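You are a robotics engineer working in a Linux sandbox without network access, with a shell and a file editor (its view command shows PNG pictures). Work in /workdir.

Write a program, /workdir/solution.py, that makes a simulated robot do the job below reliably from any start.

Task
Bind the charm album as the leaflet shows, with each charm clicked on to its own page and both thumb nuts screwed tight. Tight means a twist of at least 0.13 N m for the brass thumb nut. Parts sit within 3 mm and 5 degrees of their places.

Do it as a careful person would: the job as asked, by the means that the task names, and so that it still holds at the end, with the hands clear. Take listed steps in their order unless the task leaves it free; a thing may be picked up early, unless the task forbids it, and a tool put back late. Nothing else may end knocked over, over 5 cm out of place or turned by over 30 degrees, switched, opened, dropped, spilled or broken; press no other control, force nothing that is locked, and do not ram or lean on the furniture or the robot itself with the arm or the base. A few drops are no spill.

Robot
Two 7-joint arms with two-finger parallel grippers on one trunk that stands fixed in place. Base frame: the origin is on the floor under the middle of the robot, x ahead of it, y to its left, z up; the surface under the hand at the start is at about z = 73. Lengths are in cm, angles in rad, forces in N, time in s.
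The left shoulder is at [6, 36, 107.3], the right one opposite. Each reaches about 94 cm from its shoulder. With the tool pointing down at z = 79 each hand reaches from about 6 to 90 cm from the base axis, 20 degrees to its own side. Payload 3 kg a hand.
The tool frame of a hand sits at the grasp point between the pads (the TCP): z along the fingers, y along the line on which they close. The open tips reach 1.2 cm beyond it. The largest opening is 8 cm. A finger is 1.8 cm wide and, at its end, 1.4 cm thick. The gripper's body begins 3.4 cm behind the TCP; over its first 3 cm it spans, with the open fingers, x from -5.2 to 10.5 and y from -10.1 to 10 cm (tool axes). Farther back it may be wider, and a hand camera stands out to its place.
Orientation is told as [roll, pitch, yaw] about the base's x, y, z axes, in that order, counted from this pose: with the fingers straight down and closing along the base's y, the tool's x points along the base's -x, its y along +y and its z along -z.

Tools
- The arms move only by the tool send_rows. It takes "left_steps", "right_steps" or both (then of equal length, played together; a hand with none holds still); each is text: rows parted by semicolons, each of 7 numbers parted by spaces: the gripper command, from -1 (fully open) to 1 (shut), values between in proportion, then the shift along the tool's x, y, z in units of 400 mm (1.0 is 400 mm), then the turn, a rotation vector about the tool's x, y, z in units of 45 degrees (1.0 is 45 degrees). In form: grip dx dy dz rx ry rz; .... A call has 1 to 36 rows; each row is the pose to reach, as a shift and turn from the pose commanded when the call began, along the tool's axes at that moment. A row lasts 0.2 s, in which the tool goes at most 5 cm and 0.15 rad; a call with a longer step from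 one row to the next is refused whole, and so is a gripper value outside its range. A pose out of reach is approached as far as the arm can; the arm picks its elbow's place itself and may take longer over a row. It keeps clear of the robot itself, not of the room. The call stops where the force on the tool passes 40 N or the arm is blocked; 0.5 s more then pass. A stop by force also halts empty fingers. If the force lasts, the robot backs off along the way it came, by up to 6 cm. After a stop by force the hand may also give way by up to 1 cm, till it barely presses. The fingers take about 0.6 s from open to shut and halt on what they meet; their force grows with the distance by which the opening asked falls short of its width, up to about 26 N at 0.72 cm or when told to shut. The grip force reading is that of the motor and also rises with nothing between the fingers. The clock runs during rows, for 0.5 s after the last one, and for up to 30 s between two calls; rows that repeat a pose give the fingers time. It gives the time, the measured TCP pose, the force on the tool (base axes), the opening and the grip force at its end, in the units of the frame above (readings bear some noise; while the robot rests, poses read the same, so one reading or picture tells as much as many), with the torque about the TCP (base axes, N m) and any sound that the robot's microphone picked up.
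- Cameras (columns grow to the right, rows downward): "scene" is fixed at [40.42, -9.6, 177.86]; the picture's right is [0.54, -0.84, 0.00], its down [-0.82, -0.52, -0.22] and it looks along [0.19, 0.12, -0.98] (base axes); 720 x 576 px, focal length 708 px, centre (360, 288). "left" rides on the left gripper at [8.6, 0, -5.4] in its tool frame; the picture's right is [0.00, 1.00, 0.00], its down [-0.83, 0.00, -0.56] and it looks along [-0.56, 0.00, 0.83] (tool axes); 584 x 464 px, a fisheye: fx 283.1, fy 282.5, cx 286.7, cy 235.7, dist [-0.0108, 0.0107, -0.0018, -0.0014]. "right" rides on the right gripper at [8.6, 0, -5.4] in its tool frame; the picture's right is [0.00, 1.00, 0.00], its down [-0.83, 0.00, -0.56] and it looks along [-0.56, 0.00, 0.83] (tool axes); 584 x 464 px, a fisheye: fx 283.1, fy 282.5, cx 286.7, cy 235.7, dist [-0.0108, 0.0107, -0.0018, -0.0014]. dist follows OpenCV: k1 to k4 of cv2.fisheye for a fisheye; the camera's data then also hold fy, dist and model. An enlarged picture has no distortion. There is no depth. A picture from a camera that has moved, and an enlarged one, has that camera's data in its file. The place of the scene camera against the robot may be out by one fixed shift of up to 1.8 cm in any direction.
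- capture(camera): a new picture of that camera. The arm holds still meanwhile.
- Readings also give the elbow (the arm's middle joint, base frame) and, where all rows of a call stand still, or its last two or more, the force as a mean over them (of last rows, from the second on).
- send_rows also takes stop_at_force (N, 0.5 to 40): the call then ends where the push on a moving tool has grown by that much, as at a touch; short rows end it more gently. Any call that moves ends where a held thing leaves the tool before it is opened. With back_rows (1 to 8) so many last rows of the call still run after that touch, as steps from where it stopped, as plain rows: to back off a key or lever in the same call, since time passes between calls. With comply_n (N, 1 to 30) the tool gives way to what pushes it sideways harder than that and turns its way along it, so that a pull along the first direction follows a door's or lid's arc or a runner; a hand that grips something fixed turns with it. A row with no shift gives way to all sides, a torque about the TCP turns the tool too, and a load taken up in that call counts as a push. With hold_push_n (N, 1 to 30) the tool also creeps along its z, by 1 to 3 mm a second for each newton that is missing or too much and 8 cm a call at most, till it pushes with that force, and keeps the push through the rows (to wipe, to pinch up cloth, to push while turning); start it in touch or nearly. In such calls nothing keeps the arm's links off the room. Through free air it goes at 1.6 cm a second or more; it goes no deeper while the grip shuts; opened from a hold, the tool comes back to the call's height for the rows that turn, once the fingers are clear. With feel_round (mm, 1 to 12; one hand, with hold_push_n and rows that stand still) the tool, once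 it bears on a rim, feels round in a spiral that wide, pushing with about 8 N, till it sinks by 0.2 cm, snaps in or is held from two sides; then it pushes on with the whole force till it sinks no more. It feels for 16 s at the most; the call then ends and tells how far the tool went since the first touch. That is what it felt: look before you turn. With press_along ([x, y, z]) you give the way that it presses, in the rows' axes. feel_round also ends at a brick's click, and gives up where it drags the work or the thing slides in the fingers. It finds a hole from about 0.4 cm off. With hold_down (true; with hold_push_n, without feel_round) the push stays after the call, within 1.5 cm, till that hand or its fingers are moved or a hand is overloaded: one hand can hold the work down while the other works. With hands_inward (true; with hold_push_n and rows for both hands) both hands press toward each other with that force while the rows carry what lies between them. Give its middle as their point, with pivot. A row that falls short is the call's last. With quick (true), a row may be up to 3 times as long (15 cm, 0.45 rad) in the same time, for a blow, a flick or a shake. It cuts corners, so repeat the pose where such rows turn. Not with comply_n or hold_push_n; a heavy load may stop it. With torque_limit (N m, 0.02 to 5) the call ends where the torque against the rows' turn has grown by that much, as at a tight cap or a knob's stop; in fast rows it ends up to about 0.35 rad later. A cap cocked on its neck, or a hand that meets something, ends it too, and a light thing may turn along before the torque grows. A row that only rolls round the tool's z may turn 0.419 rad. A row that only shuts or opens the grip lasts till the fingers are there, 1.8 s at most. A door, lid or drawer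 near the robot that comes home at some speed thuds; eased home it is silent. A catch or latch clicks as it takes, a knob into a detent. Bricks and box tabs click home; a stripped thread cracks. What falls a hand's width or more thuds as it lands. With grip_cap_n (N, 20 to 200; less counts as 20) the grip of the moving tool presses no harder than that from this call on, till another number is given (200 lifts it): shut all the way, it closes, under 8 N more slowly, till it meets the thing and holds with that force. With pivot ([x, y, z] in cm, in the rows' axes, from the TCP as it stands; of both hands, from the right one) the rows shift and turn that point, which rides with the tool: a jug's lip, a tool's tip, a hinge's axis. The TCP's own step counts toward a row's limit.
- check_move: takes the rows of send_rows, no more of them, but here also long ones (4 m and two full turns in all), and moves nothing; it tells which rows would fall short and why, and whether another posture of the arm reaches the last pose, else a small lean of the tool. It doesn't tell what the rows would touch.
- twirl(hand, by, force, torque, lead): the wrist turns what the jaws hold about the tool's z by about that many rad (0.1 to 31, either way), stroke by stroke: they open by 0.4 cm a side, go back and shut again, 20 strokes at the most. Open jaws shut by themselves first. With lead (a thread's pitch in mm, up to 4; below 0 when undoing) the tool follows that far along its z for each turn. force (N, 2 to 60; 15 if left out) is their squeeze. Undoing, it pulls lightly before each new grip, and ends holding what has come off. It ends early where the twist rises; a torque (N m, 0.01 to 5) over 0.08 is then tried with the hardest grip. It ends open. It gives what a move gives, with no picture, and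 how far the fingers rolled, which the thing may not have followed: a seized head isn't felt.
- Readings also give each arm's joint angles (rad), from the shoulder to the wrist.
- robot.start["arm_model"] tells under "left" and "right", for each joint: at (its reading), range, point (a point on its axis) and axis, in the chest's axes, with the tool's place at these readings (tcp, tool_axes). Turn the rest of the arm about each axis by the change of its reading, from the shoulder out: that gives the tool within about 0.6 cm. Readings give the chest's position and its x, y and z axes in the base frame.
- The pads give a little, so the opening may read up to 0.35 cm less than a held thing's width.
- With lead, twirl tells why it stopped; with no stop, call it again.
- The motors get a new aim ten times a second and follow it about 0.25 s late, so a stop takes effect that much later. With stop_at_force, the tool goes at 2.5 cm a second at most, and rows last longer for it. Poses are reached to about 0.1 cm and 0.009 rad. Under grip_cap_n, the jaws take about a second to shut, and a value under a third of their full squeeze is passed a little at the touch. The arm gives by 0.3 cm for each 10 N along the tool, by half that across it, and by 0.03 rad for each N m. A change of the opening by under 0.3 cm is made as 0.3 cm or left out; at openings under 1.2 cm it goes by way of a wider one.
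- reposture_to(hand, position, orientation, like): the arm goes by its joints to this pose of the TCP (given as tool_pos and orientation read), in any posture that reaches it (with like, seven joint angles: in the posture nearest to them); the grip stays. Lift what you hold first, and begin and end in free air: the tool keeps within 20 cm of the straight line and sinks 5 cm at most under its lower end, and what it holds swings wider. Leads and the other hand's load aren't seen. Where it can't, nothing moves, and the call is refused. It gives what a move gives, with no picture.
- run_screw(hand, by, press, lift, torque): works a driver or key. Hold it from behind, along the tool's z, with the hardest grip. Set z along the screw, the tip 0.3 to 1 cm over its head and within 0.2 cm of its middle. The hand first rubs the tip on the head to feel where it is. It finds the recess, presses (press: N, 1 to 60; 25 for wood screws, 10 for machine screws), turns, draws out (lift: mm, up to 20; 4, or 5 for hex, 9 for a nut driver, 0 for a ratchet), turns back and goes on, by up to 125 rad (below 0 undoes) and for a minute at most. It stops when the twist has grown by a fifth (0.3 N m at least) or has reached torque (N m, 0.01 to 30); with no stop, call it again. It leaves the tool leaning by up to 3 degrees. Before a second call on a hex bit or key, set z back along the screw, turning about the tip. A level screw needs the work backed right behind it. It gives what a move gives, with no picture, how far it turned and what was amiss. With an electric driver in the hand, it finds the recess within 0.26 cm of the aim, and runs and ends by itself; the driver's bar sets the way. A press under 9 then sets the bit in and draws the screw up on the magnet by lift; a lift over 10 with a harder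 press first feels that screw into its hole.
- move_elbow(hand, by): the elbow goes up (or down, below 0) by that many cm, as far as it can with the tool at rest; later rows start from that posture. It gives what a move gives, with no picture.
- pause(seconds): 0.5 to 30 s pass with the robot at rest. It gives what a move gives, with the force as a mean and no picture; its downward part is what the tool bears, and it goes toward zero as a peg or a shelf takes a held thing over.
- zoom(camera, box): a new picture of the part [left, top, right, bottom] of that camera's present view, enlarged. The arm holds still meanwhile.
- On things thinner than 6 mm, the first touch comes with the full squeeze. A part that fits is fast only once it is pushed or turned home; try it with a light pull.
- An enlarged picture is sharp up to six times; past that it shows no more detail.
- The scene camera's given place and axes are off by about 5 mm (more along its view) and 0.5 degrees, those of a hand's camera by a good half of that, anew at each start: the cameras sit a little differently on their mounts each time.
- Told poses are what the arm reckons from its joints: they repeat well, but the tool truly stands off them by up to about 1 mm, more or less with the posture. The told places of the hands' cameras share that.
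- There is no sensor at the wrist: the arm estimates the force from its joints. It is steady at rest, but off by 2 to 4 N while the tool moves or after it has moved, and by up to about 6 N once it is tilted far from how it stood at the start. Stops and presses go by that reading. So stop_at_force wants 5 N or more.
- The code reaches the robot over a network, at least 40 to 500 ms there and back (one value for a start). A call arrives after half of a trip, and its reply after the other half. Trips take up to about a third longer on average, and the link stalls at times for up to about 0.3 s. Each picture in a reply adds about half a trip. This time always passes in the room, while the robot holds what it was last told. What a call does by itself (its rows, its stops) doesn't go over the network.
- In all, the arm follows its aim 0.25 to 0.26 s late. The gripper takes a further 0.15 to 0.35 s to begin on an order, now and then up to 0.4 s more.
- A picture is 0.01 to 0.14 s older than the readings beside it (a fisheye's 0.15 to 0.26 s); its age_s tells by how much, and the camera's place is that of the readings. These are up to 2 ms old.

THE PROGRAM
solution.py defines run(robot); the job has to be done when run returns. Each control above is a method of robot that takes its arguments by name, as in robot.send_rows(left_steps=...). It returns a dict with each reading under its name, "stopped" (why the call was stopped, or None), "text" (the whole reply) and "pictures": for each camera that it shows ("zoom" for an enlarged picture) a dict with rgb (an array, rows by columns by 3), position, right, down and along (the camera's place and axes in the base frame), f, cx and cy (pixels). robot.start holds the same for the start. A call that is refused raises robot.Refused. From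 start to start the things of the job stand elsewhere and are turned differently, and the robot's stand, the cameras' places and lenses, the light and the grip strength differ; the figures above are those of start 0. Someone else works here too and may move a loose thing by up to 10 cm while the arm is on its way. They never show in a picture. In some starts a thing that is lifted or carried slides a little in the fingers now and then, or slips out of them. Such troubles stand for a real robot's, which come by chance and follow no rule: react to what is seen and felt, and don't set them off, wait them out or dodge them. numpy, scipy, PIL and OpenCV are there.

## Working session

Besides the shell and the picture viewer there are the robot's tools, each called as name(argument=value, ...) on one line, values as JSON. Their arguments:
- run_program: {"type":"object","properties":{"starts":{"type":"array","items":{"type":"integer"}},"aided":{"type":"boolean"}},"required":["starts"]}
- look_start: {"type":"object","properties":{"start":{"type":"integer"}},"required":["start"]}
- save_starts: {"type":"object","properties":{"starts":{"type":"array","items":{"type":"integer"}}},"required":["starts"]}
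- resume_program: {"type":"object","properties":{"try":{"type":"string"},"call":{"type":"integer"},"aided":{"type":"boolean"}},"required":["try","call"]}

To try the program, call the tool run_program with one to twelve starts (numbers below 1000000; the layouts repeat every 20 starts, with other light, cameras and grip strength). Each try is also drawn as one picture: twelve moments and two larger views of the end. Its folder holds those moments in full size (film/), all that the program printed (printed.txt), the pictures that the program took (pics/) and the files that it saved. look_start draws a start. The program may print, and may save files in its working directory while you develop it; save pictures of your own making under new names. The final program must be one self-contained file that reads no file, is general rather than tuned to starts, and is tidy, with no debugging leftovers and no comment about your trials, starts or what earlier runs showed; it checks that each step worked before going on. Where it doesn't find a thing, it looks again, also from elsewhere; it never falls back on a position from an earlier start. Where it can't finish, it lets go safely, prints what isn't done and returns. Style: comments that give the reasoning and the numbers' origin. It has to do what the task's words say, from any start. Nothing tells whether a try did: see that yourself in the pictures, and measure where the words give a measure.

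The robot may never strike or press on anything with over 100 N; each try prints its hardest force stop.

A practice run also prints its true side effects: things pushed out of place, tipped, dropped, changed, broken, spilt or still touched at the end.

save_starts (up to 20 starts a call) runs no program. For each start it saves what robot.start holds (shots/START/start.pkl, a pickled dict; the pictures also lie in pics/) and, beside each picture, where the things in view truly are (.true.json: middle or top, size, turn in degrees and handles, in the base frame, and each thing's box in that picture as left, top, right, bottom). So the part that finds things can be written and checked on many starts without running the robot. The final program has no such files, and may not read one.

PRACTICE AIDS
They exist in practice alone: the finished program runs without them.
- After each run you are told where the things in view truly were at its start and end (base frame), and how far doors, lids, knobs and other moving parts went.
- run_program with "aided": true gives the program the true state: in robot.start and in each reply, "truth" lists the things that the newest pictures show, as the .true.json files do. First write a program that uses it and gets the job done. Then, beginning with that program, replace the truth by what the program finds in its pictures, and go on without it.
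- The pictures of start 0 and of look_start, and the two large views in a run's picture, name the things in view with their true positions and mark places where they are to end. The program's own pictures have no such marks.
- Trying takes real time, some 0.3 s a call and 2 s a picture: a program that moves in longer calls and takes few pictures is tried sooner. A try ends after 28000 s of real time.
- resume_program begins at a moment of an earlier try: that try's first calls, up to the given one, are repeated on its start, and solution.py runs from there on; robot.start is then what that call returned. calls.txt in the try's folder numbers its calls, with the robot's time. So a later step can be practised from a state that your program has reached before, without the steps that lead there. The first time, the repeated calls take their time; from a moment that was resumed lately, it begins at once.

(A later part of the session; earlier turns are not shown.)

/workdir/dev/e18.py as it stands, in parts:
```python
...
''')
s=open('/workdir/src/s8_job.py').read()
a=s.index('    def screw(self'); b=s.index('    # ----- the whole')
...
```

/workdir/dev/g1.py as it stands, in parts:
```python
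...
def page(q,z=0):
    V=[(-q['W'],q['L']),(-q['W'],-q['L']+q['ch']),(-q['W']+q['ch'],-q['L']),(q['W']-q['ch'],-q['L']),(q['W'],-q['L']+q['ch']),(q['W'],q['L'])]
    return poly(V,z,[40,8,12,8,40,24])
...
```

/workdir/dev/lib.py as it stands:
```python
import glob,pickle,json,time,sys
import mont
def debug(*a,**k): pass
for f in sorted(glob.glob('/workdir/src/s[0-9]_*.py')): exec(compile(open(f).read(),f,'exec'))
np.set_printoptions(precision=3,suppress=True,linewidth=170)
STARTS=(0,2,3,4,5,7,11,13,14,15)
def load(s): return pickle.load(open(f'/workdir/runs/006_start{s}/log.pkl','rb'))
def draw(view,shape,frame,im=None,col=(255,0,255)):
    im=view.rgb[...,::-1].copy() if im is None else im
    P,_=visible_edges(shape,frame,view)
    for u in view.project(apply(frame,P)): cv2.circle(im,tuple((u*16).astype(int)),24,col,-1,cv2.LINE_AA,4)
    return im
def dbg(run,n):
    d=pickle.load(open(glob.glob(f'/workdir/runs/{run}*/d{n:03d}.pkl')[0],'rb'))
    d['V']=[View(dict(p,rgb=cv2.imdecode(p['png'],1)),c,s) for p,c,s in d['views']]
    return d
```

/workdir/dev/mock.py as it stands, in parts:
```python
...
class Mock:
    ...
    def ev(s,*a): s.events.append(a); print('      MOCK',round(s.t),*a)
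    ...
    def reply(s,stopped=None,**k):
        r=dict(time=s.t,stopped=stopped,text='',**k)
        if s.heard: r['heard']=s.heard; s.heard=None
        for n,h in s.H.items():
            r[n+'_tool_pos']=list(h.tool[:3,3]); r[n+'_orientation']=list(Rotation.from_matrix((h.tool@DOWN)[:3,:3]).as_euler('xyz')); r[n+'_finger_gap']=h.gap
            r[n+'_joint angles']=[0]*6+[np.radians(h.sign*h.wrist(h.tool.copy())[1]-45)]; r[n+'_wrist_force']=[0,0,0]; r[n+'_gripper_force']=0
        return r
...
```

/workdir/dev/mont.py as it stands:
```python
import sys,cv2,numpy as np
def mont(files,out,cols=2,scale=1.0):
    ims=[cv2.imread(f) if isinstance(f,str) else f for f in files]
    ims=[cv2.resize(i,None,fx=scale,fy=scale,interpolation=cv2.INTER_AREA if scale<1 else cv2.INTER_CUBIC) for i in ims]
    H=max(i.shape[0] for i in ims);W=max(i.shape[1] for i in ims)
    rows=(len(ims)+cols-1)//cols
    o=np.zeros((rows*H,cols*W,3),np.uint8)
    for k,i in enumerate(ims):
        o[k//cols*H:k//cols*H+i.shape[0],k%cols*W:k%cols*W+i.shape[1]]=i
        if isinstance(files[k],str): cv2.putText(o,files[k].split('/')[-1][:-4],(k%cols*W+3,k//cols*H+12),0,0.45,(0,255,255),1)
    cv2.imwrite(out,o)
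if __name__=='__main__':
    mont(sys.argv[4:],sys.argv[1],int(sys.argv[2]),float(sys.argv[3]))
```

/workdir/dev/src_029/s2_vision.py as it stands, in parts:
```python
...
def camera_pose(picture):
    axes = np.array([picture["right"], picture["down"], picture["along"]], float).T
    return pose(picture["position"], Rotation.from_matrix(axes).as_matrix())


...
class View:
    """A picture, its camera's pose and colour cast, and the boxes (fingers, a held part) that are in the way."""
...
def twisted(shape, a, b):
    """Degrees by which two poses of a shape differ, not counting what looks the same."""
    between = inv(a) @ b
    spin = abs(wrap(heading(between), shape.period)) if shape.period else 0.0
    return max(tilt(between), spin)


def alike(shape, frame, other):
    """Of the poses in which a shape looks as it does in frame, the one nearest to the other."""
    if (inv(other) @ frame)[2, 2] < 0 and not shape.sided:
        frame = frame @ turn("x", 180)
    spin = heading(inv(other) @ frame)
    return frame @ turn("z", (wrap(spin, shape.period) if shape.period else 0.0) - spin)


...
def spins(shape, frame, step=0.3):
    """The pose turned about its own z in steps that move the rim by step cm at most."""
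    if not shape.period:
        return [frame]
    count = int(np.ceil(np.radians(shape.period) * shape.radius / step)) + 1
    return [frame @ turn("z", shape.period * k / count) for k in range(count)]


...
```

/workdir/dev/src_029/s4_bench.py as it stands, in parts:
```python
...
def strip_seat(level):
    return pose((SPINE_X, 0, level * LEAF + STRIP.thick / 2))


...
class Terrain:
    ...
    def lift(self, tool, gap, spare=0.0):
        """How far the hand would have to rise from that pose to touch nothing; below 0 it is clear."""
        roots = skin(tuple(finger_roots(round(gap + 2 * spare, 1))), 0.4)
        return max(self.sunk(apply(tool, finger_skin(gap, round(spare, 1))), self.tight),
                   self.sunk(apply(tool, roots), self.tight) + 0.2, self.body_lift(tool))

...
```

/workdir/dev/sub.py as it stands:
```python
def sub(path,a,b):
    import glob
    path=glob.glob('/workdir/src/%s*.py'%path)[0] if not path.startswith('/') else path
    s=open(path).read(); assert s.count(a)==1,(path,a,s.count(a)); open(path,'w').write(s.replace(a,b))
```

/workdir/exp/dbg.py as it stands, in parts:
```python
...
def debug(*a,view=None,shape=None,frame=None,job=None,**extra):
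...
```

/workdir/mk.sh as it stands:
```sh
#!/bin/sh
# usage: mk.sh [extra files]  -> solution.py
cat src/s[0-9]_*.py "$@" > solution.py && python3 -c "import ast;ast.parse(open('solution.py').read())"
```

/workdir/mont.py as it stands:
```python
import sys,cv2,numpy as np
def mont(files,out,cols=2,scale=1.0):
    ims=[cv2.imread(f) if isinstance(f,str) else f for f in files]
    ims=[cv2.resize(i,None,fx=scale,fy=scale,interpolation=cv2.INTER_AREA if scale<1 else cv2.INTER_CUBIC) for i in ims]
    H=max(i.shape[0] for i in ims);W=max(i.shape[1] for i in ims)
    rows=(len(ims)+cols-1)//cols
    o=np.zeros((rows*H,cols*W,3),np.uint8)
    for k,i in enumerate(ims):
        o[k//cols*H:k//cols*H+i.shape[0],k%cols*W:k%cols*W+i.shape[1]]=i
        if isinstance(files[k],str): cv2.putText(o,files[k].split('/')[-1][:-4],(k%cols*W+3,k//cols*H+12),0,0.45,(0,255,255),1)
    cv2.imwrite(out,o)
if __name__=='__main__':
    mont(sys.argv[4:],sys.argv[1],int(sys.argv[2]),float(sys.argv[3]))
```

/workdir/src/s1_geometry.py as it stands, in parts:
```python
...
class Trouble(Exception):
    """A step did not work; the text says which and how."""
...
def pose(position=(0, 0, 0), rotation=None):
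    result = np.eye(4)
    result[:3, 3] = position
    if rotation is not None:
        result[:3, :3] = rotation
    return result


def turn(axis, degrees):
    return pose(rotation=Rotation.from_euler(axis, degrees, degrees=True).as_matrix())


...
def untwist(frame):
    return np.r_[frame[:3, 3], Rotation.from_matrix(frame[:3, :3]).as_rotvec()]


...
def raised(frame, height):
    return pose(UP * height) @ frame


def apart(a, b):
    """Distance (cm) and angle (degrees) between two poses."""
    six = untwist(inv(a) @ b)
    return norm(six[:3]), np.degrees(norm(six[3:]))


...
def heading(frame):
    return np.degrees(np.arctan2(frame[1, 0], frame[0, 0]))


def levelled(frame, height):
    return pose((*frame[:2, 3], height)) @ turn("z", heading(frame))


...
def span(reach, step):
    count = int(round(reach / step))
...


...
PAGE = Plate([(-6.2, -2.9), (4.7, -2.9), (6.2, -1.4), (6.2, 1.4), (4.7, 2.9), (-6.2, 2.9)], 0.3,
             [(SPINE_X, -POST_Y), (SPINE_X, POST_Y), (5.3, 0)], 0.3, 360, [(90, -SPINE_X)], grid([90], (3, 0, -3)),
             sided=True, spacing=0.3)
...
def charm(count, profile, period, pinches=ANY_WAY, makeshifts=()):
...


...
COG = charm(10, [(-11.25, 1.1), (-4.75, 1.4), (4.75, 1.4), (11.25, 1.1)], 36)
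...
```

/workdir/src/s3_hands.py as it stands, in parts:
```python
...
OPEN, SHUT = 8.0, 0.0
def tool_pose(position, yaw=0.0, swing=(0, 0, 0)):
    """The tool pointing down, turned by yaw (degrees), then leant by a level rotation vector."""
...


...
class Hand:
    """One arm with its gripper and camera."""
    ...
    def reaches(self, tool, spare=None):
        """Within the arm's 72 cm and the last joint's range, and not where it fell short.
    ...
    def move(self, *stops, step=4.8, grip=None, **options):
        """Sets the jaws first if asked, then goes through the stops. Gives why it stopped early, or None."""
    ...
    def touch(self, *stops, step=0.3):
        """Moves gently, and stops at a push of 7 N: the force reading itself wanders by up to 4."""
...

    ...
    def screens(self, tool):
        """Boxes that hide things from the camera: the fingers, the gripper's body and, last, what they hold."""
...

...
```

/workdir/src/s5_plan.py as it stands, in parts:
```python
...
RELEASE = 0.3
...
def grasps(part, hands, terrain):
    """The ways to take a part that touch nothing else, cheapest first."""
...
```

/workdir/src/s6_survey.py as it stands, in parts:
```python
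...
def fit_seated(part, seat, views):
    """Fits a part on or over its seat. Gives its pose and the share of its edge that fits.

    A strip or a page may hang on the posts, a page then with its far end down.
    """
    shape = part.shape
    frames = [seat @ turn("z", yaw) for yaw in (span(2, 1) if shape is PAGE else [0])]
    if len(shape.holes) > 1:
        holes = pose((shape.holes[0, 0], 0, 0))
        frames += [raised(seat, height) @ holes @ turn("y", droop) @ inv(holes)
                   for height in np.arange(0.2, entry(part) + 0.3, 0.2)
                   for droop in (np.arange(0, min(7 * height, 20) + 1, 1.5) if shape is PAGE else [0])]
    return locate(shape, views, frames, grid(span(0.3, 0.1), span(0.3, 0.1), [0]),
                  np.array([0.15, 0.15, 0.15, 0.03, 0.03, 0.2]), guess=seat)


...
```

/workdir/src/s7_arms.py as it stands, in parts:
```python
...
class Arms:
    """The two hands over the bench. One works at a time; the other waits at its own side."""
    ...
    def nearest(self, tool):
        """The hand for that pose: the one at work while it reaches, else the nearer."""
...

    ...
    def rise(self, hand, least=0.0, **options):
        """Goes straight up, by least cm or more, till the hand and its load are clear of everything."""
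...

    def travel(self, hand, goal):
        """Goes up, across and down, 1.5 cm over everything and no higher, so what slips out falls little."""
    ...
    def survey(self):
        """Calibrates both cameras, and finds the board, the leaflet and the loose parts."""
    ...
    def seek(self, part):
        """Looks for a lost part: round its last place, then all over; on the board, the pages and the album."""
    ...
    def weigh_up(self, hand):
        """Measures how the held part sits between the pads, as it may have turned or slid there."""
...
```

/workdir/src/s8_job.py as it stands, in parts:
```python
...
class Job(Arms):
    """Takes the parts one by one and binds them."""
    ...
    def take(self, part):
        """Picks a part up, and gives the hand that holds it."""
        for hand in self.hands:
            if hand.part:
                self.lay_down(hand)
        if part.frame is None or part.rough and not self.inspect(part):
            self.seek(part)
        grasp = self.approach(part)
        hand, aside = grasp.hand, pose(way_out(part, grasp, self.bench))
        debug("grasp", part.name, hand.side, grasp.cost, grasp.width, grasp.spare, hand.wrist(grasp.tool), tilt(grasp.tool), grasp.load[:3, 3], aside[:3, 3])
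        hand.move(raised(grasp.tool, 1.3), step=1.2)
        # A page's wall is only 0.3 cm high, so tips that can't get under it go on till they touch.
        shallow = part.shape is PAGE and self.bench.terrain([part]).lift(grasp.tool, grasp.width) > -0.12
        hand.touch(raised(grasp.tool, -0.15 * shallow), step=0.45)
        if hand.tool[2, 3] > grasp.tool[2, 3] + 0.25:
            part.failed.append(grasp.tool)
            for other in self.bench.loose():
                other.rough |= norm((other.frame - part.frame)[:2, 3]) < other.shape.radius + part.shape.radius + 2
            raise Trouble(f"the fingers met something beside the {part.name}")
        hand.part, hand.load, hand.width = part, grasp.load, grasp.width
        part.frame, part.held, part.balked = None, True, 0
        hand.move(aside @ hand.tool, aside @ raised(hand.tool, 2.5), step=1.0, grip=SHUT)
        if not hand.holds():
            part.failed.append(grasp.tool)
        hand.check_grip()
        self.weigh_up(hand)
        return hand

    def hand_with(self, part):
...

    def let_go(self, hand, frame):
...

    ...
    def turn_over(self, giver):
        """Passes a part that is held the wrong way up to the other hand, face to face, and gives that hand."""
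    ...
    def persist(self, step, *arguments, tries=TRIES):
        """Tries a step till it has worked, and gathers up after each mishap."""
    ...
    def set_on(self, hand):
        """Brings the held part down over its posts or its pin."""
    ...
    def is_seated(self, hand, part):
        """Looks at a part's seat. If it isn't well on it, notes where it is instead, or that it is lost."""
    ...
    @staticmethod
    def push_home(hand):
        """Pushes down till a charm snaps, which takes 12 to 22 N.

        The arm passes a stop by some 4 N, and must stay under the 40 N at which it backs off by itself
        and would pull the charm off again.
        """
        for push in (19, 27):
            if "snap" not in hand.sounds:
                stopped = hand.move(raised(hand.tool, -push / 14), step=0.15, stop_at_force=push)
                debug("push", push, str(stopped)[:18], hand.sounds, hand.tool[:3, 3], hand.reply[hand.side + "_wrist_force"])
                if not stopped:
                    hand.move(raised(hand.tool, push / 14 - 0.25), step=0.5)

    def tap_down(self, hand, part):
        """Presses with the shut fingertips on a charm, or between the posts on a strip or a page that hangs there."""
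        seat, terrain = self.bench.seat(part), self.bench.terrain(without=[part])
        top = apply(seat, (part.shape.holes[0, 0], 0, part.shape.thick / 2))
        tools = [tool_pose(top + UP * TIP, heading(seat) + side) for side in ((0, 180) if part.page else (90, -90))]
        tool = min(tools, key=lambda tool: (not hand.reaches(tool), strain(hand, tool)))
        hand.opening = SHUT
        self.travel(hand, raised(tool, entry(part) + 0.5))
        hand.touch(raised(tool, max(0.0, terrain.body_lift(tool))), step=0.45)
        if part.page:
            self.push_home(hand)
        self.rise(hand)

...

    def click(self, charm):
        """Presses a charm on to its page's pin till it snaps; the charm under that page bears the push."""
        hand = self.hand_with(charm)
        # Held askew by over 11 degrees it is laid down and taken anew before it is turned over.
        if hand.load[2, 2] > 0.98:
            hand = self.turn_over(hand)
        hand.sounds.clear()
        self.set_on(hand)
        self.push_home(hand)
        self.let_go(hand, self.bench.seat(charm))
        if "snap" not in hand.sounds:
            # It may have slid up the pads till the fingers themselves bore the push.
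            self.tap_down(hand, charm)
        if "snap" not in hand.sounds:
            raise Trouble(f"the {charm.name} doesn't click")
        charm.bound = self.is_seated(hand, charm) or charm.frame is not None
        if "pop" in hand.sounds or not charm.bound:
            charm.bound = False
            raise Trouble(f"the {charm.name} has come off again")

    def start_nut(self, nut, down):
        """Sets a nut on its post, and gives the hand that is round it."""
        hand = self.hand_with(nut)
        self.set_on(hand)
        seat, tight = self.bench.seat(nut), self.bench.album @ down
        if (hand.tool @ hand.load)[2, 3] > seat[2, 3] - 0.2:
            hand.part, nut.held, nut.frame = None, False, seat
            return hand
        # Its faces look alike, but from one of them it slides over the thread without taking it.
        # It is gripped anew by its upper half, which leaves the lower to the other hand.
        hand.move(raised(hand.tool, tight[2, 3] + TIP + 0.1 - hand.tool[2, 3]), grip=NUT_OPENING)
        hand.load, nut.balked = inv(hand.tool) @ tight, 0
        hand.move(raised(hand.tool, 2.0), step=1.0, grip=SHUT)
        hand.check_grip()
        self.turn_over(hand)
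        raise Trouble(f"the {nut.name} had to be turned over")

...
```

```bash
cd /workdir && cp -r src dev/src_035 && cat dev/sub.py && cd dev && cat > ed1.py <<'E'
from sub import sub
sub('s6','''    A strip or a page may hang on the posts, a page then with its far end down.
    """
    shape = part.shape
    frames = [seat @ turn("z", yaw) for yaw in (span(2, 1) if shape is PAGE else [0])]
    if len(shape.holes) > 1:
        holes = pose((shape.holes[0, 0], 0, 0))
''','''    A charm may have spun on its pin. A strip or a page may hang on the posts, a page then with its far end down.
    """
    shape = part.shape
    if part.page:
        frames = spins(shape, seat, 0.1)
    else:
        frames = [seat @ turn("z", yaw) for yaw in (span(2, 1) if shape is PAGE else [0])]
        holes = pose((shape.holes[0, 0], 0, 0))
''')
sub('s8','''        for hand in self.hands:
            place = hand.part and (hand.tool @ hand.load)[:3, 3]
''','''        for hand in self.hands:
            # A charm that has clicked would lift its page off the album.
            if hand.part and hand.part.bound:
                self.let_go(hand, self.bench.seat(hand.part))
            place = hand.part and (hand.tool @ hand.load)[:3, 3]
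''')
sub('s8','''    def push_home(hand):''','''    def push_home(hand, *pushes):''')
sub('s8','''        for push in (19, 27):
            if "snap"''','''        for push in pushes:
            if "snap"''')
sub('s8','''        if part.page:
            self.push_home(hand)
''','''        if part.page:
            self.push_home(hand, 19, 27)
''')
s=open('/workdir/src/s8_job.py').read()
a=s.index('    def click(self, charm):'); b=s.index('    def start_nut(')
new='''    def press_on(self, charm):
        """Presses a charm on to its page's pin till it snaps; the charm under that page bears the push."""
        hand = self.hand_with(charm)
        # Held askew by over 11 degrees it is laid down and taken anew before it is turned over.
        if hand.load[2, 2] > 0.98:
            hand = self.turn_over(hand)
        hand.sounds.clear()
        try:
            self.set_on(hand)
            # Pushed any harder it would only slide up the pads; the shut fingertips can't slip.
            self.push_home(hand, 19)
            self.let_go(hand, self.bench.seat(charm))
            if "snap" not in hand.sounds:
                self.tap_down(hand, charm)
        finally:
            charm.bound = "snap" in hand.sounds and "pop" not in hand.sounds
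        if not charm.bound:
            raise Trouble(f"the {charm.name} doesn't click")

    def spin(self, charm, angle):
        """Turns a clicked charm on its pin by that many degrees, if the hand has room for that."""
        terrain, pin = self.bench.terrain(without=[charm]), pose(charm.frame[:3, 3])
        swing = pin @ turn("z", angle) @ inv(pin)
        for _, hand, tool, width, spare, load in grasps(charm, self.hands, terrain):
            if hand.reaches(swing @ tool) and terrain.lift(swing @ tool, width, RELEASE) < 0:
                hand.opening = width + 2 * spare
                self.travel(hand, raised(tool, 2.5))
                if not hand.touch(tool, step=0.45):
                    hand.part, hand.load, hand.width = charm, load, width
                    hand.move(swing @ hand.tool, grip=SHUT)
                    debug("spun", charm.name, angle, hand.side, hand.gap, hand.reply["stopped"], hand.sounds)
                    self.let_go(hand, swing @ charm.frame)
                return self.rise(hand)

    def click(self, charm):
        """Clicks a charm on, sees that it sits there, and sets it straight: it may spin as it is pushed."""
        if not charm.bound:
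            self.press_on(charm)
        seat = self.bench.seat(charm)
        for _ in range(3):
            self.is_seated(self.nearest(tool_pose(seat[:3, 3])), charm)
            if charm.frame is None:
                self.seek(charm)
            if apart(seat, charm.frame)[0] > 1.0:
                charm.bound = False
                raise Trouble(f"the {charm.name} has come off again")
            charm.frame = alike(charm.shape, levelled(charm.frame, seat[2, 3]), seat)
            # Of the 5 degrees allowed, the page's own play on the posts takes 2.
            angle = heading(inv(charm.frame) @ seat)
            if abs(angle) < 3:
                break
            self.spin(charm, angle)

'''
open('/workdir/src/s8_job.py','w').write(s[:a]+new+s[b:])
E
python3 ed1.py && cd .. && ./mk.sh exp/dbg.py && sed -n 1,200p dev/mock.py
```

```text
def sub(path,a,b):
    import glob
    path=glob.glob('/workdir/src/%s*.py'%path)[0] if not path.startswith('/') else path
    s=open(path).read(); assert s.count(a)==1,(path,a,s.count(a)); open(path,'w').write(s.replace(a,b))
"""Kinematic mock with a painter's renderer, for logic tests only."""
from p1 import *
import lib,os,traceback
RGB={'wood':(196,160,112),'brass':(205,160,60),'purple':(130,95,165),'white':(235,235,232),'teal':(60,150,150),'red':(165,40,35),'blue':(75,125,185),'yellow':(225,180,50),'green':(105,145,70),'pink':(235,165,170),'black':(58,55,52)}
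GREY=(120,126,132)
class Mock:
    class Refused(Exception): pass
    def __init__(s,n,seed=0,slip=0.0,slide=0.0,tele=False,frames=None):
        s.start=pickle.load(open(f'/workdir/shots/{n}/start.pkl','rb')); s.w=bench_from(truth(n),n); s.rng=np.random.default_rng(seed)
        for p,f in zip(s.w.parts,pickle.load(open('frames.pkl','rb')).get(n,[])):
            f=upright(f) if p.shape is NUT else f
            if p.page and tilt(f)>70: f=f if f[:2,2]@(f-s.w.board)[:2,3]>0 else f@turn('x',180)
            elif p.page: f=upright(f)
            if p.shape is not PAGE: p.frame=f if tilt(f)>5 else levelled(f,s.w.floor(f[:3,3])+p.shape.thick/2)
        for p in s.w.parts:
            if p.frame is None:
                while True:
                    f=s.w.board@pose((s.rng.uniform(-36,36),s.rng.uniform(-14,10),BOARD_Z+p.shape.thick/2)); t=s.w.terrain()
                    if t.sunk(apply(f,at_height(polar(3.5,np.arange(0,360,15)))),t.wide)<0 and t.sunk(apply(f,STILL),t.wide)<0: p.frame=f; break
        if os.environ.get('FLIP'):
            for p in s.w.charms*(os.environ['FLIP']=='1')+s.w.nuts[:1]:
                if tilt(p.frame)<5: p.frame=p.frame@turn('x',180)
        s.H={h:Hand(s,h) for h in('left','right')}; s.t=0; s.slip,s.slide,s.tele=slip,slide,tele; s.events=[]; s.calls=0; s.ter=None; s.heard=None
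        for h in s.H.values(): h.gap=8.; h.turned=0
    def ev(s,*a): s.events.append(a); print('      MOCK',round(s.t),*a)
    def terrain(s):
        if s.ter is None:
            s.ter=s.w.terrain(); s.ter.thin=cv2.erode(s.ter.heights,np.ones((3,3),np.uint8))
            full=s.w.fixtures; s.w.fixtures=lambda:full()[:-2]; s.ter.low=cv2.erode(s.w.terrain().heights,np.ones((3,3),np.uint8)); del s.w.fixtures
        return s.ter
    def reply(s,stopped=None,**k):
        r=dict(time=s.t,stopped=stopped,text='',**k)
        if s.heard: r['heard']=s.heard; s.heard=None
        for n,h in s.H.items():
            r[n+'_tool_pos']=list(h.tool[:3,3]); r[n+'_orientation']=list(Rotation.from_matrix((h.tool@DOWN)[:3,:3]).as_euler('xyz')); r[n+'_finger_gap']=h.gap
            r[n+'_joint angles']=[0]*6+[np.radians(h.sign*h.wrist(h.tool.copy())[1]-45)]; r[n+'_wrist_force']=[0,0,0]; r[n+'_gripper_force']=0
        return r
    def on_posts(s,p,f):
        q=apply(inv(s.w.album)@f,at_height(p.shape.holes[:2]))[:,:2]
        return max(norm(PAGE.holes[:2]-x,axis=1).min() for x in q)
    def drop(s,h,wild=False):
        p=h.part; f=h.tool@h.load; h.part=None; w=s.w; low=apply(f,p.shape.solid)[:,2].min()-w.album[2,3]
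        if getattr(p,'snapped',False): p.frame=f; p.bound=True
        elif p.page is None and s.on_posts(p,f)<.2 and low<POST_HEIGHT+.1:
            p.frame=levelled(f,f[2,3] if p.shape is NUT and f[2,2]>0 else w.album[2,3]+w.stack()+p.shape.thick/2)@turn('x',180*(p.shape is NUT and f[2,2]<0)); p.bound=p.shape is not NUT
        else:
            if wild: f=pose((*s.rng.normal(0,1.2,2),0))@f@turn('z',s.rng.normal(0,25))
            back=(p.page is not None or p.shape is NUT) and (f[2,2]<0 or wild and s.rng.random()<.4)
            f=levelled(f,0)@turn('x',180*back); t=s.terrain()
            for k in range(60):
                c=t.cells(apply(f,p.shape.solid)); z=t.heights[c[:,0],c[:,1]]
                if z.max()-np.percentile(z,35)<.05: break
                f=pose((*s.rng.normal(0,.2+k/20,2),0))@f
            p.frame=raised(f,z.max()+p.shape.thick/2)
            if not wild and low+w.album[2,3]-z.max()>1: s.ev('HIGH DROP',p.name)
        s.ter=None; return p
    def jaws(s,h,gap):
        if h.part:
            if gap>h.gap+.1: s.drop(h); h.gap=gap
            return
        if gap<h.gap:
            for o in s.H.values():
                if o.part and norm((o.tool@o.load-h.tool)[:3,3])<1.5:
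                    h.part=o.part; h.load=inv(h.tool)@o.tool@o.load; o.part=None; h.gap=np.ptp(apply(h.load,h.part.shape.solid)[:,1])-.2; s.ev('handover',h.load[:3,3].round(2),h.load[2,2].round(2)); return
            for p in s.w.parts:
                if p.frame is None: continue
                q=apply(inv(h.tool),p.solid()); m=(abs(q[:,0])<.9)&(q[:,2]<1.2)&(q[:,2]>-.6)&(abs(q[:,1])<h.gap/2+.1)
                if m.sum()>2 and np.ptp(q[m,1])>max(gap,.5):
                    if p.bound: s.ev('TOOK BOUND',p.name); p.bound=False
                    h.part=p; h.load=pose((0,-(q[m,1].max()+q[m,1].min())/2,0))@inv(h.tool)@p.frame; h.gap=np.ptp(q[m,1])-.08; p.frame=None; s.ter=None; return
        h.gap=gap
    def blocked(s,h,tool):
        t=s.terrain()
        d=max(t.sunk(apply(tool,finger_skin(h.gap+.1)),t.thin),t.sunk(apply(tool,skin(tuple(BODY),.8)),t.thin),t.sunk(apply(tool,skin(tuple(finger_roots(round(h.gap,1))),.4)),t.thin))
        if d>.05: return 'hand'
        if h.part:
            p=h.part; f=tool@h.load; P=apply(f,p.shape.solid); low=P[:,2].min()-s.w.album[2,3]
            if p.page and p.page.frame is not None and norm((f-p.page.frame@p.seat)[:2,3])<.13:
                return 'seat' if f[2,3]<(p.page.frame@p.seat)[2,3] else None
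            e=9 if p.page else s.on_posts(p,f)
            if e<.5:
                if low<POST_HEIGHT and e>.12: return 'tips'
                if p.shape is NUT and f[2,2]>0: return 'seat' if low<POST_HEIGHT-NUT_ENTRY else None
                return 'seat' if low<s.w.stack() else None
            if t.sunk(P,t.thin)>.02: return 'part'
    def send_rows(s,left_steps=None,right_steps=None,stop_at_force=None):
        h=s.H['left' if left_steps else 'right']; rows=np.array([r.split() for r in (left_steps or right_steps).split(';')],float); s.calls+=1
        assert len(rows)<=36 and abs(rows[:,0]).max()<=1.0001
        T=[h.tool]+[h.tool@twist(r[1:]*np.repeat([40,np.pi/4],3)) for r in rows]; s.t+=.75
        for a,b in zip(T,T[1:]):
            d,an=apart(a,b)
            if d>5.001 or np.radians(an)>.1501: raise s.Refused(f'long row {d} {an}')
        for r,a,b in zip(rows,T,T[1:]):
            s.t+=.2; g=(1-r[0])*4
            if abs(g-h.gap)>.05 and not(h.part and g<h.gap): s.jaws(h,g); s.t+=.6*(apart(a,b)[0]<1e-3)
            if b[2,2]>-.5: pass
            elif h.stretch(b)>72.5 or abs(h.wrist(b.copy())[1])>164: s.ev('OUT OF REACH',round(h.stretch(b),1),round(h.wrist(b.copy())[1]))
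            d=apart(a,b)[0]; n=int(d/(.04 if stop_at_force else .8))+1; six=untwist(inv(a)@b); was=s.blocked(h,a)
            for k in range(1,n+1):
                t=a@twist(six*k/n); why=s.blocked(h,t)
                if why=='hand' and h.gap<.1 and not h.part and abs(t[2,3]-h.tool[2,3])<1e-3:
                    for p in s.w.loose():
                        if norm((p.frame-t)[:2,3])<p.shape.radius+2 and s.w.terrain([p]).sunk(apply(t,finger_skin(0)),s.w.terrain([p]).heights)<0:
                            f=pose((T[-1]-t)[:3,3])@levelled(p.frame,0); p.frame=raised(f,s.w.floor(f[:3,3])+p.shape.thick/2); s.ter=None; s.ev('pushed',p.name); why=s.blocked(h,t); break
                if why and not(was and t[2,3]>=h.tool[2,3]-1e-3):
                    s.t+=.5
                    if why=='seat' and h.part.page and (stop_at_force or 0)>15: h.part.snapped=True; s.heard='snap'
                    if not stop_at_force or why=='hand': s.ev('HIT',why,h.part and h.part.name,apply(inv(s.w.board),t[:3,3]).round(1),stop_at_force)
                    return s.reply('force')
                h.tool=t
            if s.tele:
                for p in s.w.loose():
                    if norm(p.frame[:3,3]-h.tool[:3,3])<8 and s.tele:
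                        f0=p.frame; p.frame=None; t=s.w.terrain()
                        for k in range(300):
                            f=levelled(pose((*polar(s.rng.uniform(5,10),[s.rng.uniform(0,360)])[0],0))@f0@turn('z',s.rng.normal(0,30)),s.w.board[2,3]+BOARD_Z+p.shape.thick/2)
                            if t.sunk(apply(f,p.shape.solid*(1.3,1.3,1))+UP*.05,t.wide)<0 and s.w.bears(p.shape,f): f0=f; break
                        p.frame=f0; s.ter=None; s.tele=False; s.ev('teleport',p.name)
            if h.part and d>.9:
                if s.rng.random()<s.slip: p=s.drop(h,True); h.gap=0; s.ev('slip',p.name,apply(inv(s.w.board),p.frame[:3,3]).round(1)); return s.reply('left the tool')
                if s.rng.random()<s.slide: h.load=twist(np.r_[s.rng.normal(0,.2),0,.1,0,s.rng.normal(0,.06),0])@h.load; s.ev('slide',h.part.name)
        return s.reply()
    def pause(s,seconds): s.t+=seconds; return s.reply()
    def twirl(s,hand,by,force,torque,lead):
        h=s.H[hand]; s.calls+=1
        if h.part: s.drop(h)
        n=min(s.w.nuts,key=lambda n:apart(n.frame,h.tool)[0]); assert apart(n.frame,h.tool)[0]<1.3
        if s.slip and s.rng.random()<.15: h.gap=1.7; s.ev('broke off'); raise s.Refused('broke off')
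        n=n; left=(n.frame[2,3]-.55-s.w.album[2,3]-s.w.stack())/.075*2*np.pi; a=min(by,left) if n.frame[2,2]>0 else by; n.frame=raised(n.frame,-a*.075/2/np.pi); s.ter=None
        h.tool=raised(h.tool,-a*lead/20/np.pi); h.gap=2.8; s.t+=3.4*a; n.bound=a<by
        return s.reply('torque asked for' if a<by else None,**{'fingers rolled':a,'strokes':4})
    def render(s,h,lens,size):
        C=h.tool@h.mount; im=np.full((size[1],size[0],3),(165,172,168),np.uint8); eye=C[:3,3]; items=[]; w=s.w
        def poly(P,col):
            if 'dist' in lens: P=np.vstack([np.linspace(a,b,8,endpoint=False) for a,b in zip(P,np.roll(P,-1,0))])
            Q=apply(inv(C),P)
            if (Q[:,2]<.3).any():
                if (Q[:,2]<.3).all(): return
                o=[]
                for a,b in zip(Q,np.roll(Q,-1,0)):
                    if a[2]>=.3: o.append(a)
                    if (a[2]-.3)*(b[2]-.3)<0: o.append(a+(b-a)*(.3-a[2])/(b[2]-a[2]))
                Q=np.array(o)
            cv2.fillPoly(im,[np.clip(pixels(lens,Q)*16,-4e5,4e5).astype(np.int32)],tuple(int(c) for c in col),cv2.LINE_AA,4)
        def prism(f,cs,half,col,holes=(),bore=.3,back=None):
            e=apply(inv(f),eye); sg=1 if e[2]>0 else -1; col=np.array(col)
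            for a,b in zip(cs,np.roll(cs,-1,0)):
                if np.cross(np.r_[b-a,0],np.r_[e[:2]-a,0])[2]<0: poly(apply(f,[(*a,-half),(*b,-half),(*b,half),(*a,half)]),col*.72)
            poly(apply(f,at_height(cs,sg*half)),back if back and sg<0 else col)
            for o in holes: poly(apply(f,at_height(o+polar(bore,np.arange(0,360,20)),sg*half)),col*.35)
        def box(f,lo,hi,col): lo,hi=np.array(lo,float),np.array(hi,float); prism(f@pose((0,0,(lo[2]+hi[2])/2)),block(lo[:2],hi[:2])[[0,2,3,1]],(hi[2]-lo[2])/2,col)
        box(w.board,(*BOARD_LOW,TABLE_Z),(*BOARD_HIGH,BOARD_Z),GREY)
        L=w.leaflet@turn('x',60); box(L,(-21.2,0,-.05),(21.2,30.3,0),(235,232,220))
        for x in(-20.2,-12.1,-4,8.1,20.3): box(L,(x-.04,0,0),(x+.04,28,.001),(90,90,90))
        for y in(.7,9.4): box(L,(-20.2,y-.04,0),(20.3,y+.04,.001),(90,90,90))
        for r in RAILS.values(): items.append((w.board[2,3]+.2,lambda r=r:[box(w.board@r,(x-.4,-2.2,-1),(x+.4,2.2,-.15),RGB['wood']) for x in(3.8,-3.8)]))
        items.append((w.board[2,3]-.1,lambda:prism(raised(w.album,-.15),PAGE.corners,.15,(130,75,50))))
        parts=[(p,p.frame) for p in w.parts if p.frame is not None]+[(x.part,x.tool@x.load) for x in s.H.values() if x.part]
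        for p,f in parts: items.append((f[2,3]+p.shape.thick/2,lambda p=p,f=f:prism(f,p.shape.corners,p.shape.thick/2,RGB[p.colour],p.shape.holes,back=p.page and RGB['wood'])))
        for o in PAGE.holes[:2]:
            for z in np.arange(.1,POST_HEIGHT,.15): items.append((w.album[2,3]+z+.1,lambda o=o,z=z:prism(w.album@pose((*o,min(z+.075,POST_HEIGHT-.075))),polar(.25 if z<6.1 else .15,np.arange(0,360,20)),.075,(250,210,110))))
        for lo,hi in finger_ends(h.gap)+finger_roots(h.gap): items.append((h.tool[2,3]-lo[2]-1.1,lambda lo=lo,hi=hi:box(h.tool,lo,hi,(35,35,38))))
        for _,f in sorted(items,key=lambda i:i[0]): f()
        im=np.clip(cv2.GaussianBlur(im,(0,0),.8)+s.rng.normal(0,2,im.shape),0,255).astype(np.uint8)
        return dict(lens,rgb=im,position=C[:3,3],right=C[:3,0],down=C[:3,1],along=C[:3,2])
    def capture(s,camera):
        h=s.H[camera]; s.t+=.3; return dict(pictures={camera:s.render(h,{k:h.lens[k] for k in('f','fy','cx','cy','dist')},(584,464))})
    def zoom(s,camera,box):
        h=s.H[camera]; s.t+=.3; L=h.lens; l,t,r,b=box; assert r>l and b>t
        e=np.array([(x,y) for x in(l,(l+r)/2,r) for y in(t,(t+b)/2,b)],float); d=(e-(L['cx'],L['cy']))/L['f']; a=norm(d,axis=1,keepdims=True)+1e-9; q=d/a*np.tan(np.minimum(a,1.25))
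        m=(q.max(0)+q.min(0))/2; f=584/np.ptp(q,axis=0).max()
        return dict(pictures={'zoom':s.render(h,dict(f=f,cx=292-f*m[0],cy=292-f*m[1]),(584,584))})
def trial(n,seed=0,verbose=True,**k):
    m=Mock(n,seed,**k); lib.Arms.calibrate=lambda self,hand,page:(setattr(page,'frame',levelled(page.frame,75.15)),True)[1]
    lib.fit_leaflet=lambda views,board:board@inv(m.w.board)@m.w.leaflet
    def dbgp(*a,view=None,shape=None,frame=None,**x):
        if verbose: print('%4d'%m.t,*[round(float(x),2) if isinstance(x,(float,np.floating)) else np.round(x,2) if isinstance(x,(tuple,np.ndarray)) else x for x in a])
        if view is not None and verbose>1:
            vs=view if isinstance(view,list) else [view]; cv2.imwrite('/tmp/m_%04d_%s.jpg'%(m.t,a[0]),np.hstack([draw(v,shape,frame) if frame is not None else v.rgb[...,::-1] for v in vs]))
    lib.debug=dbgp; lib.change=lambda a,b:untwist(inv(a)@b)*(1,1,1,57.3,57.3,57.3); t0=time.process_time()
    try: lib.run(m)
    except Exception: traceback.print_exc(file=sys.stdout)
    if any(p.frame is not None and p.frame[2,2]<0 for p in m.w.charms): print('BACK UP')
    print('== start',n,'seed',seed,'robot time',round(m.t),'calls',m.calls,'cpu',round(time.process_time()-t0),'unbound',[p.name for p in m.w.parts if not p.bound],[e[0] for e in m.events],flush=True)
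if __name__=='__main__':
    a=dict(x.split('=') for x in sys.argv[1:] if '=' in x)
    for n in [int(x) for x in sys.argv[1:] if '=' not in x]: trial(n,int(a.get('seed',0)),int(a.get('v',0)),slip=float(a.get('slip',0)),slide=float(a.get('slide',0)),tele=int(a.get('tele',0)))
```

```bash
cd /workdir/dev && cat > ed2.py <<'E'
from sub import sub
sub('s8','''        """Presses a charm on to its page's pin till it snaps; the charm under that page bears the push."""
        hand = self.hand_with(charm)''','''        """Presses a charm on to its pin till it snaps, and gives the hand. The charm under the page bears the push."""
        hand = self.hand_with(charm)''')
sub('s8','''            raise Trouble(f"the {charm.name} doesn't click")

''','''            raise Trouble(f"the {charm.name} doesn't click")
        return hand

''')
sub('s8','''                return self.rise(hand)
''','''                self.rise(hand)
                return
''')
sub('s8','''        if not charm.bound:
            self.press_on(charm)
        seat = self.bench.seat(charm)
        for _ in range(3):
            self.is_seated(self.nearest(tool_pose(seat[:3, 3])), charm)
''','''        hand = self.nearest(tool_pose(self.bench.seat(charm)[:3, 3])) if charm.bound else self.press_on(charm)
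        seat = self.bench.seat(charm)
        for _ in range(3):
            self.is_seated(hand, charm)
''')
sub('s8','''            if abs(angle) < 3:
                break
            self.spin(charm, angle)
''','''            if abs(angle) < 3:
                return
            self.spin(charm, angle)
        print(f"The {charm.name} may sit a little askew on its pin.")
''')
s=open('mock.py').read()
s=s.replace("if getattr(p,'snapped',False): p.frame=f; p.bound=True","if getattr(p,'snapped',False):\n            p.frame=f@turn('z',s.rng.uniform(-25,25)*(not hasattr(p,'spun'))*int(os.environ.get('SPIN',0))); p.bound=p.spun=True; s.ev('charm yaw',round(twisted(p.shape,p.page.frame@p.seat,p.frame),1))")
open('mock.py','w').write(s)
E
python3 ed2.py && cat > replay.py <<'E'
"""Replays the survey of a try from its saved pictures -> state pickle."""
from lib import *
import lib
run,start=sys.argv[1],sys.argv[2]
class R:
    start=pickle.load(open(f'/workdir/shots/{start}/start.pkl','rb'))
files=[f for f in sorted(glob.glob(f'/workdir/runs/{run}/pics/*.png')) if '/000_' not in f]
J=Job(R); told={h.side:h.mount.copy() for h in J.hands}
def picture(self,box=None):
    f=files.pop(0); p=json.load(open(f[:-3]+'json')); p['rgb']=cv2.imread(f)[...,::-1].copy()
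    if box is None: p={**self.lens,**p}
    self.tool=camera_pose(p)@inv(told[self.side])
    return View(p,self.tool@self.mount,self.screens(self.tool),self.cast)
Hand.picture=picture
def move(self,*stops,**k): self.tool=stops[-1]
Hand.move=move
Arms.travel=lambda self,hand,goal:setattr(hand,'tool',goal)
J.survey(); b=J.bench
print(b.board,[(h.mount[:3,3],h.cast) for h in J.hands])
pickle.dump(dict(board=b.board,album=b.album,leaflet=b.leaflet,parts=[{k:v for k,v in vars(p).items() if k not in('shape','page')} for p in b.parts],hands=[dict(mount=h.mount,cast=h.cast) for h in J.hands]),open(f'/workdir/dev/state_{start}.pkl','wb'))
# the seat fit on the pictures that failed
for p,l in zip(b.strips,range(5)): p.seat=strip_seat(l)
for p in b.strips+b.pages+b.charms[:4]: p.frame=b.seat(p); p.bound=True
for n in ((356,),(358,360)):
    files=[f'/workdir/runs/{run}/pics/{k}_zoom.png' for k in n]; V=[J.hands[1].picture([0]) for _ in n]
    seat=b.seat(b.charms[4]); f,share=fit_seated(b.charms[4],seat,V); print(n,share,untwist(inv(seat)@alike(COG,f,seat))*(1,1,1,57.3,57.3,57.3))
E
python3 replay.py 035_start7066 7066; (SPIN=1 timeout 500 python3 mock.py 0 | cut -c1-250 > /tmp/m0.txt &  SPIN=1 timeout 500 python3 mock.py 7 | cut -c1-250 > /tmp/m7.txt; wait); cat /tmp/m0.txt /tmp/m7.txt
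```

```text
[[-0.002  1.     0.    66.143]
 [-1.    -0.002  0.     1.971]
 [ 0.     0.     1.    74.751]
 [ 0.     0.     0.     1.   ]] [(array([ 8.542, -0.164, -5.204]), array([135.706, 136.507, 137.706], dtype=float32)), (array([ 8.334, -0.189, -4.941]), array([111.145, 111.211, 112.907], dtype=float32))]
(356,) 0.90625 [-0.081  0.26   0.024  0.103  0.257 -8.636]
(358, 360) 0.8316326530612245 [-0.083  0.284 -0.002 -0.058  0.357 -8.713]
      MOCK 137 charm yaw 0.2
The blue page is on its strip, and the gold ring has clicked on to it.
      MOCK 230 charm yaw 22.9
      MOCK 252 TOOK BOUND purple flower
      MOCK 255 charm yaw 0.1
The yellow page is on its strip, and the purple flower has clicked on to it.
      MOCK 348 charm yaw 9.2
      MOCK 369 TOOK BOUND white hexagon
      MOCK 371 charm yaw 0.2
The green page is on its strip, and the white hexagon has clicked on to it.
      MOCK 463 charm yaw 11.7
      MOCK 484 TOOK BOUND teal sun
      MOCK 486 charm yaw 0.1
The pink page is on its strip, and the teal sun has clicked on to it.
Trying again: the black page has to be taken anew to go on the album.
      MOCK 561 HIT hand None [-9.3 -9.5  0.5] 7
      MOCK 602 charm yaw 6.6
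      MOCK 622 TOOK BOUND red cog
      MOCK 624 charm yaw 0.1
The black page is on its strip, and the red cog has clicked on to it.
A thumb nut is down on the album and bears 0.14 N m.
A thumb nut is down on the album and bears 0.14 N m.
The album is bound and both nuts are tight.
== start 0 seed 0 robot time 1018 calls 285 cpu 75 unbound [] ['charm yaw', 'charm yaw', 'TOOK BOUND', 'charm yaw', 'charm yaw', 'TOOK BOUND', 'charm yaw', 'charm yaw', 'TOOK BOUND', 'charm yaw', 'HIT', 'charm yaw', 'TOOK BOUND', 'charm yaw']
      MOCK 161 charm yaw 0.2
The blue page is on its strip, and the gold ring has clicked on to it.
      MOCK 261 charm yaw 4.1
      MOCK 278 TOOK BOUND purple flower
      MOCK 280 charm yaw 0.1
The yellow page is on its strip, and the purple flower has clicked on to it.
      MOCK 373 charm yaw 5.0
      MOCK 394 TOOK BOUND white hexagon
      MOCK 396 charm yaw 0.2
The green page is on its strip, and the white hexagon has clicked on to it.
      MOCK 486 charm yaw 14.2
      MOCK 507 TOOK BOUND teal sun
      MOCK 509 charm yaw 0.1
The pink page is on its strip, and the teal sun has clicked on to it.
Trying again: the black page has to be taken anew to go on the album.
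      MOCK 595 HIT hand None [ -6.7 -18.7   0.5] 7
      MOCK 642 charm yaw 5.9
      MOCK 663 TOOK BOUND red cog
      MOCK 665 charm yaw 0.1
The black page is on its strip, and the red cog has clicked on to it.
A thumb nut is down on the album and bears 0.14 N m.
A thumb nut is down on the album and bears 0.14 N m.
The album is bound and both nuts are tight.
== start 7 seed 0 robot time 1070 calls 297 cpu 82 unbound [] ['charm yaw', 'charm yaw', 'TOOK BOUND', 'charm yaw', 'charm yaw', 'TOOK BOUND', 'charm yaw', 'charm yaw', 'TOOK BOUND', 'charm yaw', 'HIT', 'charm yaw', 'TOOK BOUND', 'charm yaw']
```

```bash
cd /workdir && cat > exp/spin2.py <<'E'

def run(robot):
    st=pickle.load(open('/workdir/shots/7066/start.pkl','rb'))
    robot.start={**st,**{k:v for k,v in robot.start.items() if k!='pictures'}}
    S=pickle.load(open('/workdir/dev/state_7066.pkl','rb'))
    J=Job(robot); b=J.bench
    b.board,b.album,b.leaflet=S['board'],S['album'],S['leaflet']
    for p,d in zip(b.parts,S['parts']): vars(p).update(d)
    for h,d in zip(J.hands,S['hands']): vars(h).update(d); h.opening=h.gap
    for p,l in zip(b.strips,range(5)): p.seat=strip_seat(l)
    for p in b.strips+b.pages+b.charms[:4]: p.frame=b.seat(p); p.bound=True
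    cog,h=b.charms[4],J.hands[1]
    cog.frame,cog.held=None,True; h.part,h.width,h.opening=cog,2.8,SHUT
    h.load=pose((0,0,0.92))@turn('x',180); J.weigh_up(h)
    J.set_on=lambda hand:None
    J.persist(J.click,cog)
    for angle in (12,-17):
        J.spin(cog,angle)
        J.persist(J.click,cog)
    J.persist(J.clear_hands)
E
./mk.sh exp/dbg.py exp/spin2.py; for f in runs/0{2[6-9],30,34}_*/printed.txt; do awk '/held (gold|purple|white|teal|red)/{n=$4} /held (spine|blue|yellow|green|pink|black|thumb)/{n=$4} / seat /{print n,$4}' $f; done | sort -k1,1 -k2,2n | awk '{a[$1]=a[$1]" "$2; c[$1]++; if(c[$1]==8) print $1,a[$1]}'; echo; grep -h " seated " runs/0{2[6-9],30,34}_*/printed.txt | awk '{print $4,$6}' | sort -k1,1 -k2,2n | awk '{a[$1]=a[$1]" "$2; c[$1]++; if(c[$1]==8) print $1,a[$1]}'; echo; grep -h " nut 0" runs/0*_*/printed.txt | grep -E "d[0-9]+ nut" | cut -c1-80
```

```text
black  0.85 0.85 0.88 0.88 0.89 0.9 0.9 0.91
blue  0.83 0.85 0.85 0.87 0.88 0.92 0.92 0.95
gold  0.64 0.66 0.8 0.82 0.85 0.86 0.86 0.87
green  0.81 0.84 0.86 0.88 0.88 0.89 0.92 0.92
pink  0.86 0.86 0.88 0.89 0.9 0.92 0.92 0.94
purple  0.73 0.73 0.76 0.83 0.84 0.87 0.88 0.88
red  0.6 0.66 0.72 0.72 0.72 0.74 0.74 0.74
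spine  0.7 0.72 0.73 0.74 0.78 0.79 0.79 0.79
teal  0.51 0.67 0.77 0.79 0.83 0.83 0.84 0.86
thumb  0.45 0.81 0.83 0.87 0.88 0.88 0.91 0.91
white  0.73 0.76 0.8 0.81 0.83 0.86 0.86 0.86
yellow  0.8 0.84 0.86 0.87 0.87 0.88 0.89 0.91

black  0.85 0.88 0.88 0.89 0.9 0.9 0.9 0.9
blue  0.85 0.85 0.85 0.86 0.87 0.89 0.89 0.89
gold  1.0 1.0 1.0 1.0 1.0 1.0 1.0 1.0
green  0.9 0.91 0.91 0.92 0.93 0.93 0.93 0.93
pink  0.88 0.88 0.9 0.91 0.93 0.94 0.94 0.94
purple  0.95 0.96 0.96 0.96 0.96 0.96 0.96 0.96
red  0.45 0.75 0.85 0.86 0.92 0.94 0.94 0.94
spine  0.63 0.66 0.68 0.69 0.69 0.69 0.7 0.7
teal  0.95 0.95 0.95 0.95 0.96 0.96 0.96 0.96
white  1.0 1.0 1.0 1.0 1.0 1.0 1.0 1.0
yellow  0.84 0.85 0.86 0.88 0.88 0.89 0.9 0.91

d005 nut 0.68 [ 0.01 -0.   -0.46]
d006 nut 0.83 [ 0.01 -0.   -0.53]
d007 nut 0.39 [-0.   -0.   -2.04]
 889 d115 nut 0.81 [ 0.05 -0.08  0.09  0.07 -0.21  0.11]
1079 d124 nut 0.82 [-0.03  0.02  0.05  0.11 -0.12 -0.6 ]
 780 d110 nut 0.84 [ 0.02 -0.09  0.05 -0.02  0.03 -1.12]
 993 d122 nut 0.67 [0.05 0.01 0.01 0.21 0.06 0.39]
 942 d111 nut 0.76 [ 0.05  0.01  0.08  0.15 -0.22 -0.23]
1281 d117 nut 0.81 [ 0.   -0.02  0.09 -0.04 -0.04  0.07]
 782 d103 nut 0.79 [-0.05  0.    0.04  0.25  0.22 -0.48]
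1072 d109 nut 0.81 [ 0.03 -0.02  0.08 -0.08 -0.16 -0.91]
1342 d110 nut 0.83 [ 0.09 -0.01  0.07  0.34 -0.07  0.03]
 870 d100 nut 0.65 [-0.04  0.09  0.05  0.34  0.23  0.06]
1134 d109 nut 0.59 [ 0.05  0.    0.03  0.12 -0.29 -0.11]
 836 d111 nut 0.66 [-0.03 -0.    0.04 -0.25 -0.3  -1.81]
1087 d123 nut 0.81 [-0.01  0.04  0.03 -0.2   0.41  0.11]
 710 d103 nut 0.76 [-0.02 -0.09  0.47  0.06  0.07 -0.07]
 833 d109 nut 0.83 [-0.04 -0.11  0.45  0.04  0.08 -0.08]
 874 d115 nut 0.6 [ 0.   -0.02  0.54  0.02 -0.06 -0.12]
 900 d096 nut 0.55 [-0.    0.14  0.02  0.04 -0.26 -0.45]
 944 d102 nut 0.84 [-0.03 -0.03  0.53 -0.01  0.03 -0.86]
 868 d099 nut 0.78 [ 0.07  0.03  0.08  0.16 -0.12 -0.19]
 930 d107 nut 0.76 [-0.07  0.02  0.58  0.14 -0.26  0.03]
 591 d101 nut 0.82 [-0.01 -0.    0.52 -0.1  -0.08  1.14]
 623 d107 nut 0.79 [-0.05  0.02  0.49 -0.24  0.09 -0.14]
 626 d106 nut 0.79 [-0.03  0.02  0.55  0.07 -0.3   0.13]
 691 d115 nut 0.84 [-0.05  0.03  0.52  0.13 -0.07 -0.08]
 644 d099 nut 0.85 [-0.05 -0.03  0.58 -0.05 -0.06  0.15]
 678 d105 nut 0.74 [-0.04 -0.01  0.5   0.07  0.05 -0.21]
 599 d101 nut 0.8 [-0.01 -0.01  0.54 -0.03  0.25 -0.15]
 637 d107 nut 0.81 [ 0.06  0.02  0.51 -0.05  0.17 -0.98]
 594 d101 nut 0.71 [-0.08 -0.    0.52 -0.23 -0.11  0.32]
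 628 d107 nut 0.82 [-0.04  0.02  0.56  0.06  0.02 -0.72]
 624 d101 nut 0.79 [-0.05 -0.06  0.59 -0.17  0.09  0.37]
 657 d107 nut 0.76 [-0.01  0.01  0.43  0.07  0.04  0.96]
 541 d098 nut 0.83 [-0.03  0.01  0.56 -0.08 -0.16 -1.  ]
 579 d104 nut 0.8 [ 0.02  0.    0.52 -0.2   0.04  0.14]
 716 d104 nut 0.79 [ 0.07 -0.04  0.5   0.04 -0.07  0.04]
 846 d119 nut 0.81 [-0.01 -0.03  0.5   0.16 -0.19 -0.79]
 551 d098 nut 0.84 [-0.05 -0.    0.59 -0.11  0.01 -0.  ]
 582 d104 nut 0.83 [-0.04 -0.04  0.56 -0.06 -0.26  0.8 ]
 656 d103 nut 0.72 [ 0.07  0.05  0.64  0.12 -1.    0.18]
 688 d109 nut 0.8 [-0.04  0.07  0.64 -0.12 -1.3  -0.25]
 609 d103 nut 0.82 [ 0.1  -0.03  0.47 -0.02  0.09  1.37]
 640 d109 nut 0.81 [ 0.02  0.03  0.53 -0.18 -0.04  0.23]
 860 d100 nut 0.79 [ 0.02  0.02  0.1   0.16 -0.1   0.08]
1244 d114 nut 0.82 [ 0.04  0.02  0.07 -0.18  0.11  0.81]
 815 d097 nut 0.71 [ 0.04  0.01  0.04  0.25  0.39 -1.28]
1077 d103 nut 0.63 [ 0.02  0.01  0.03 -0.06 -0.26 -1.1 ]
```

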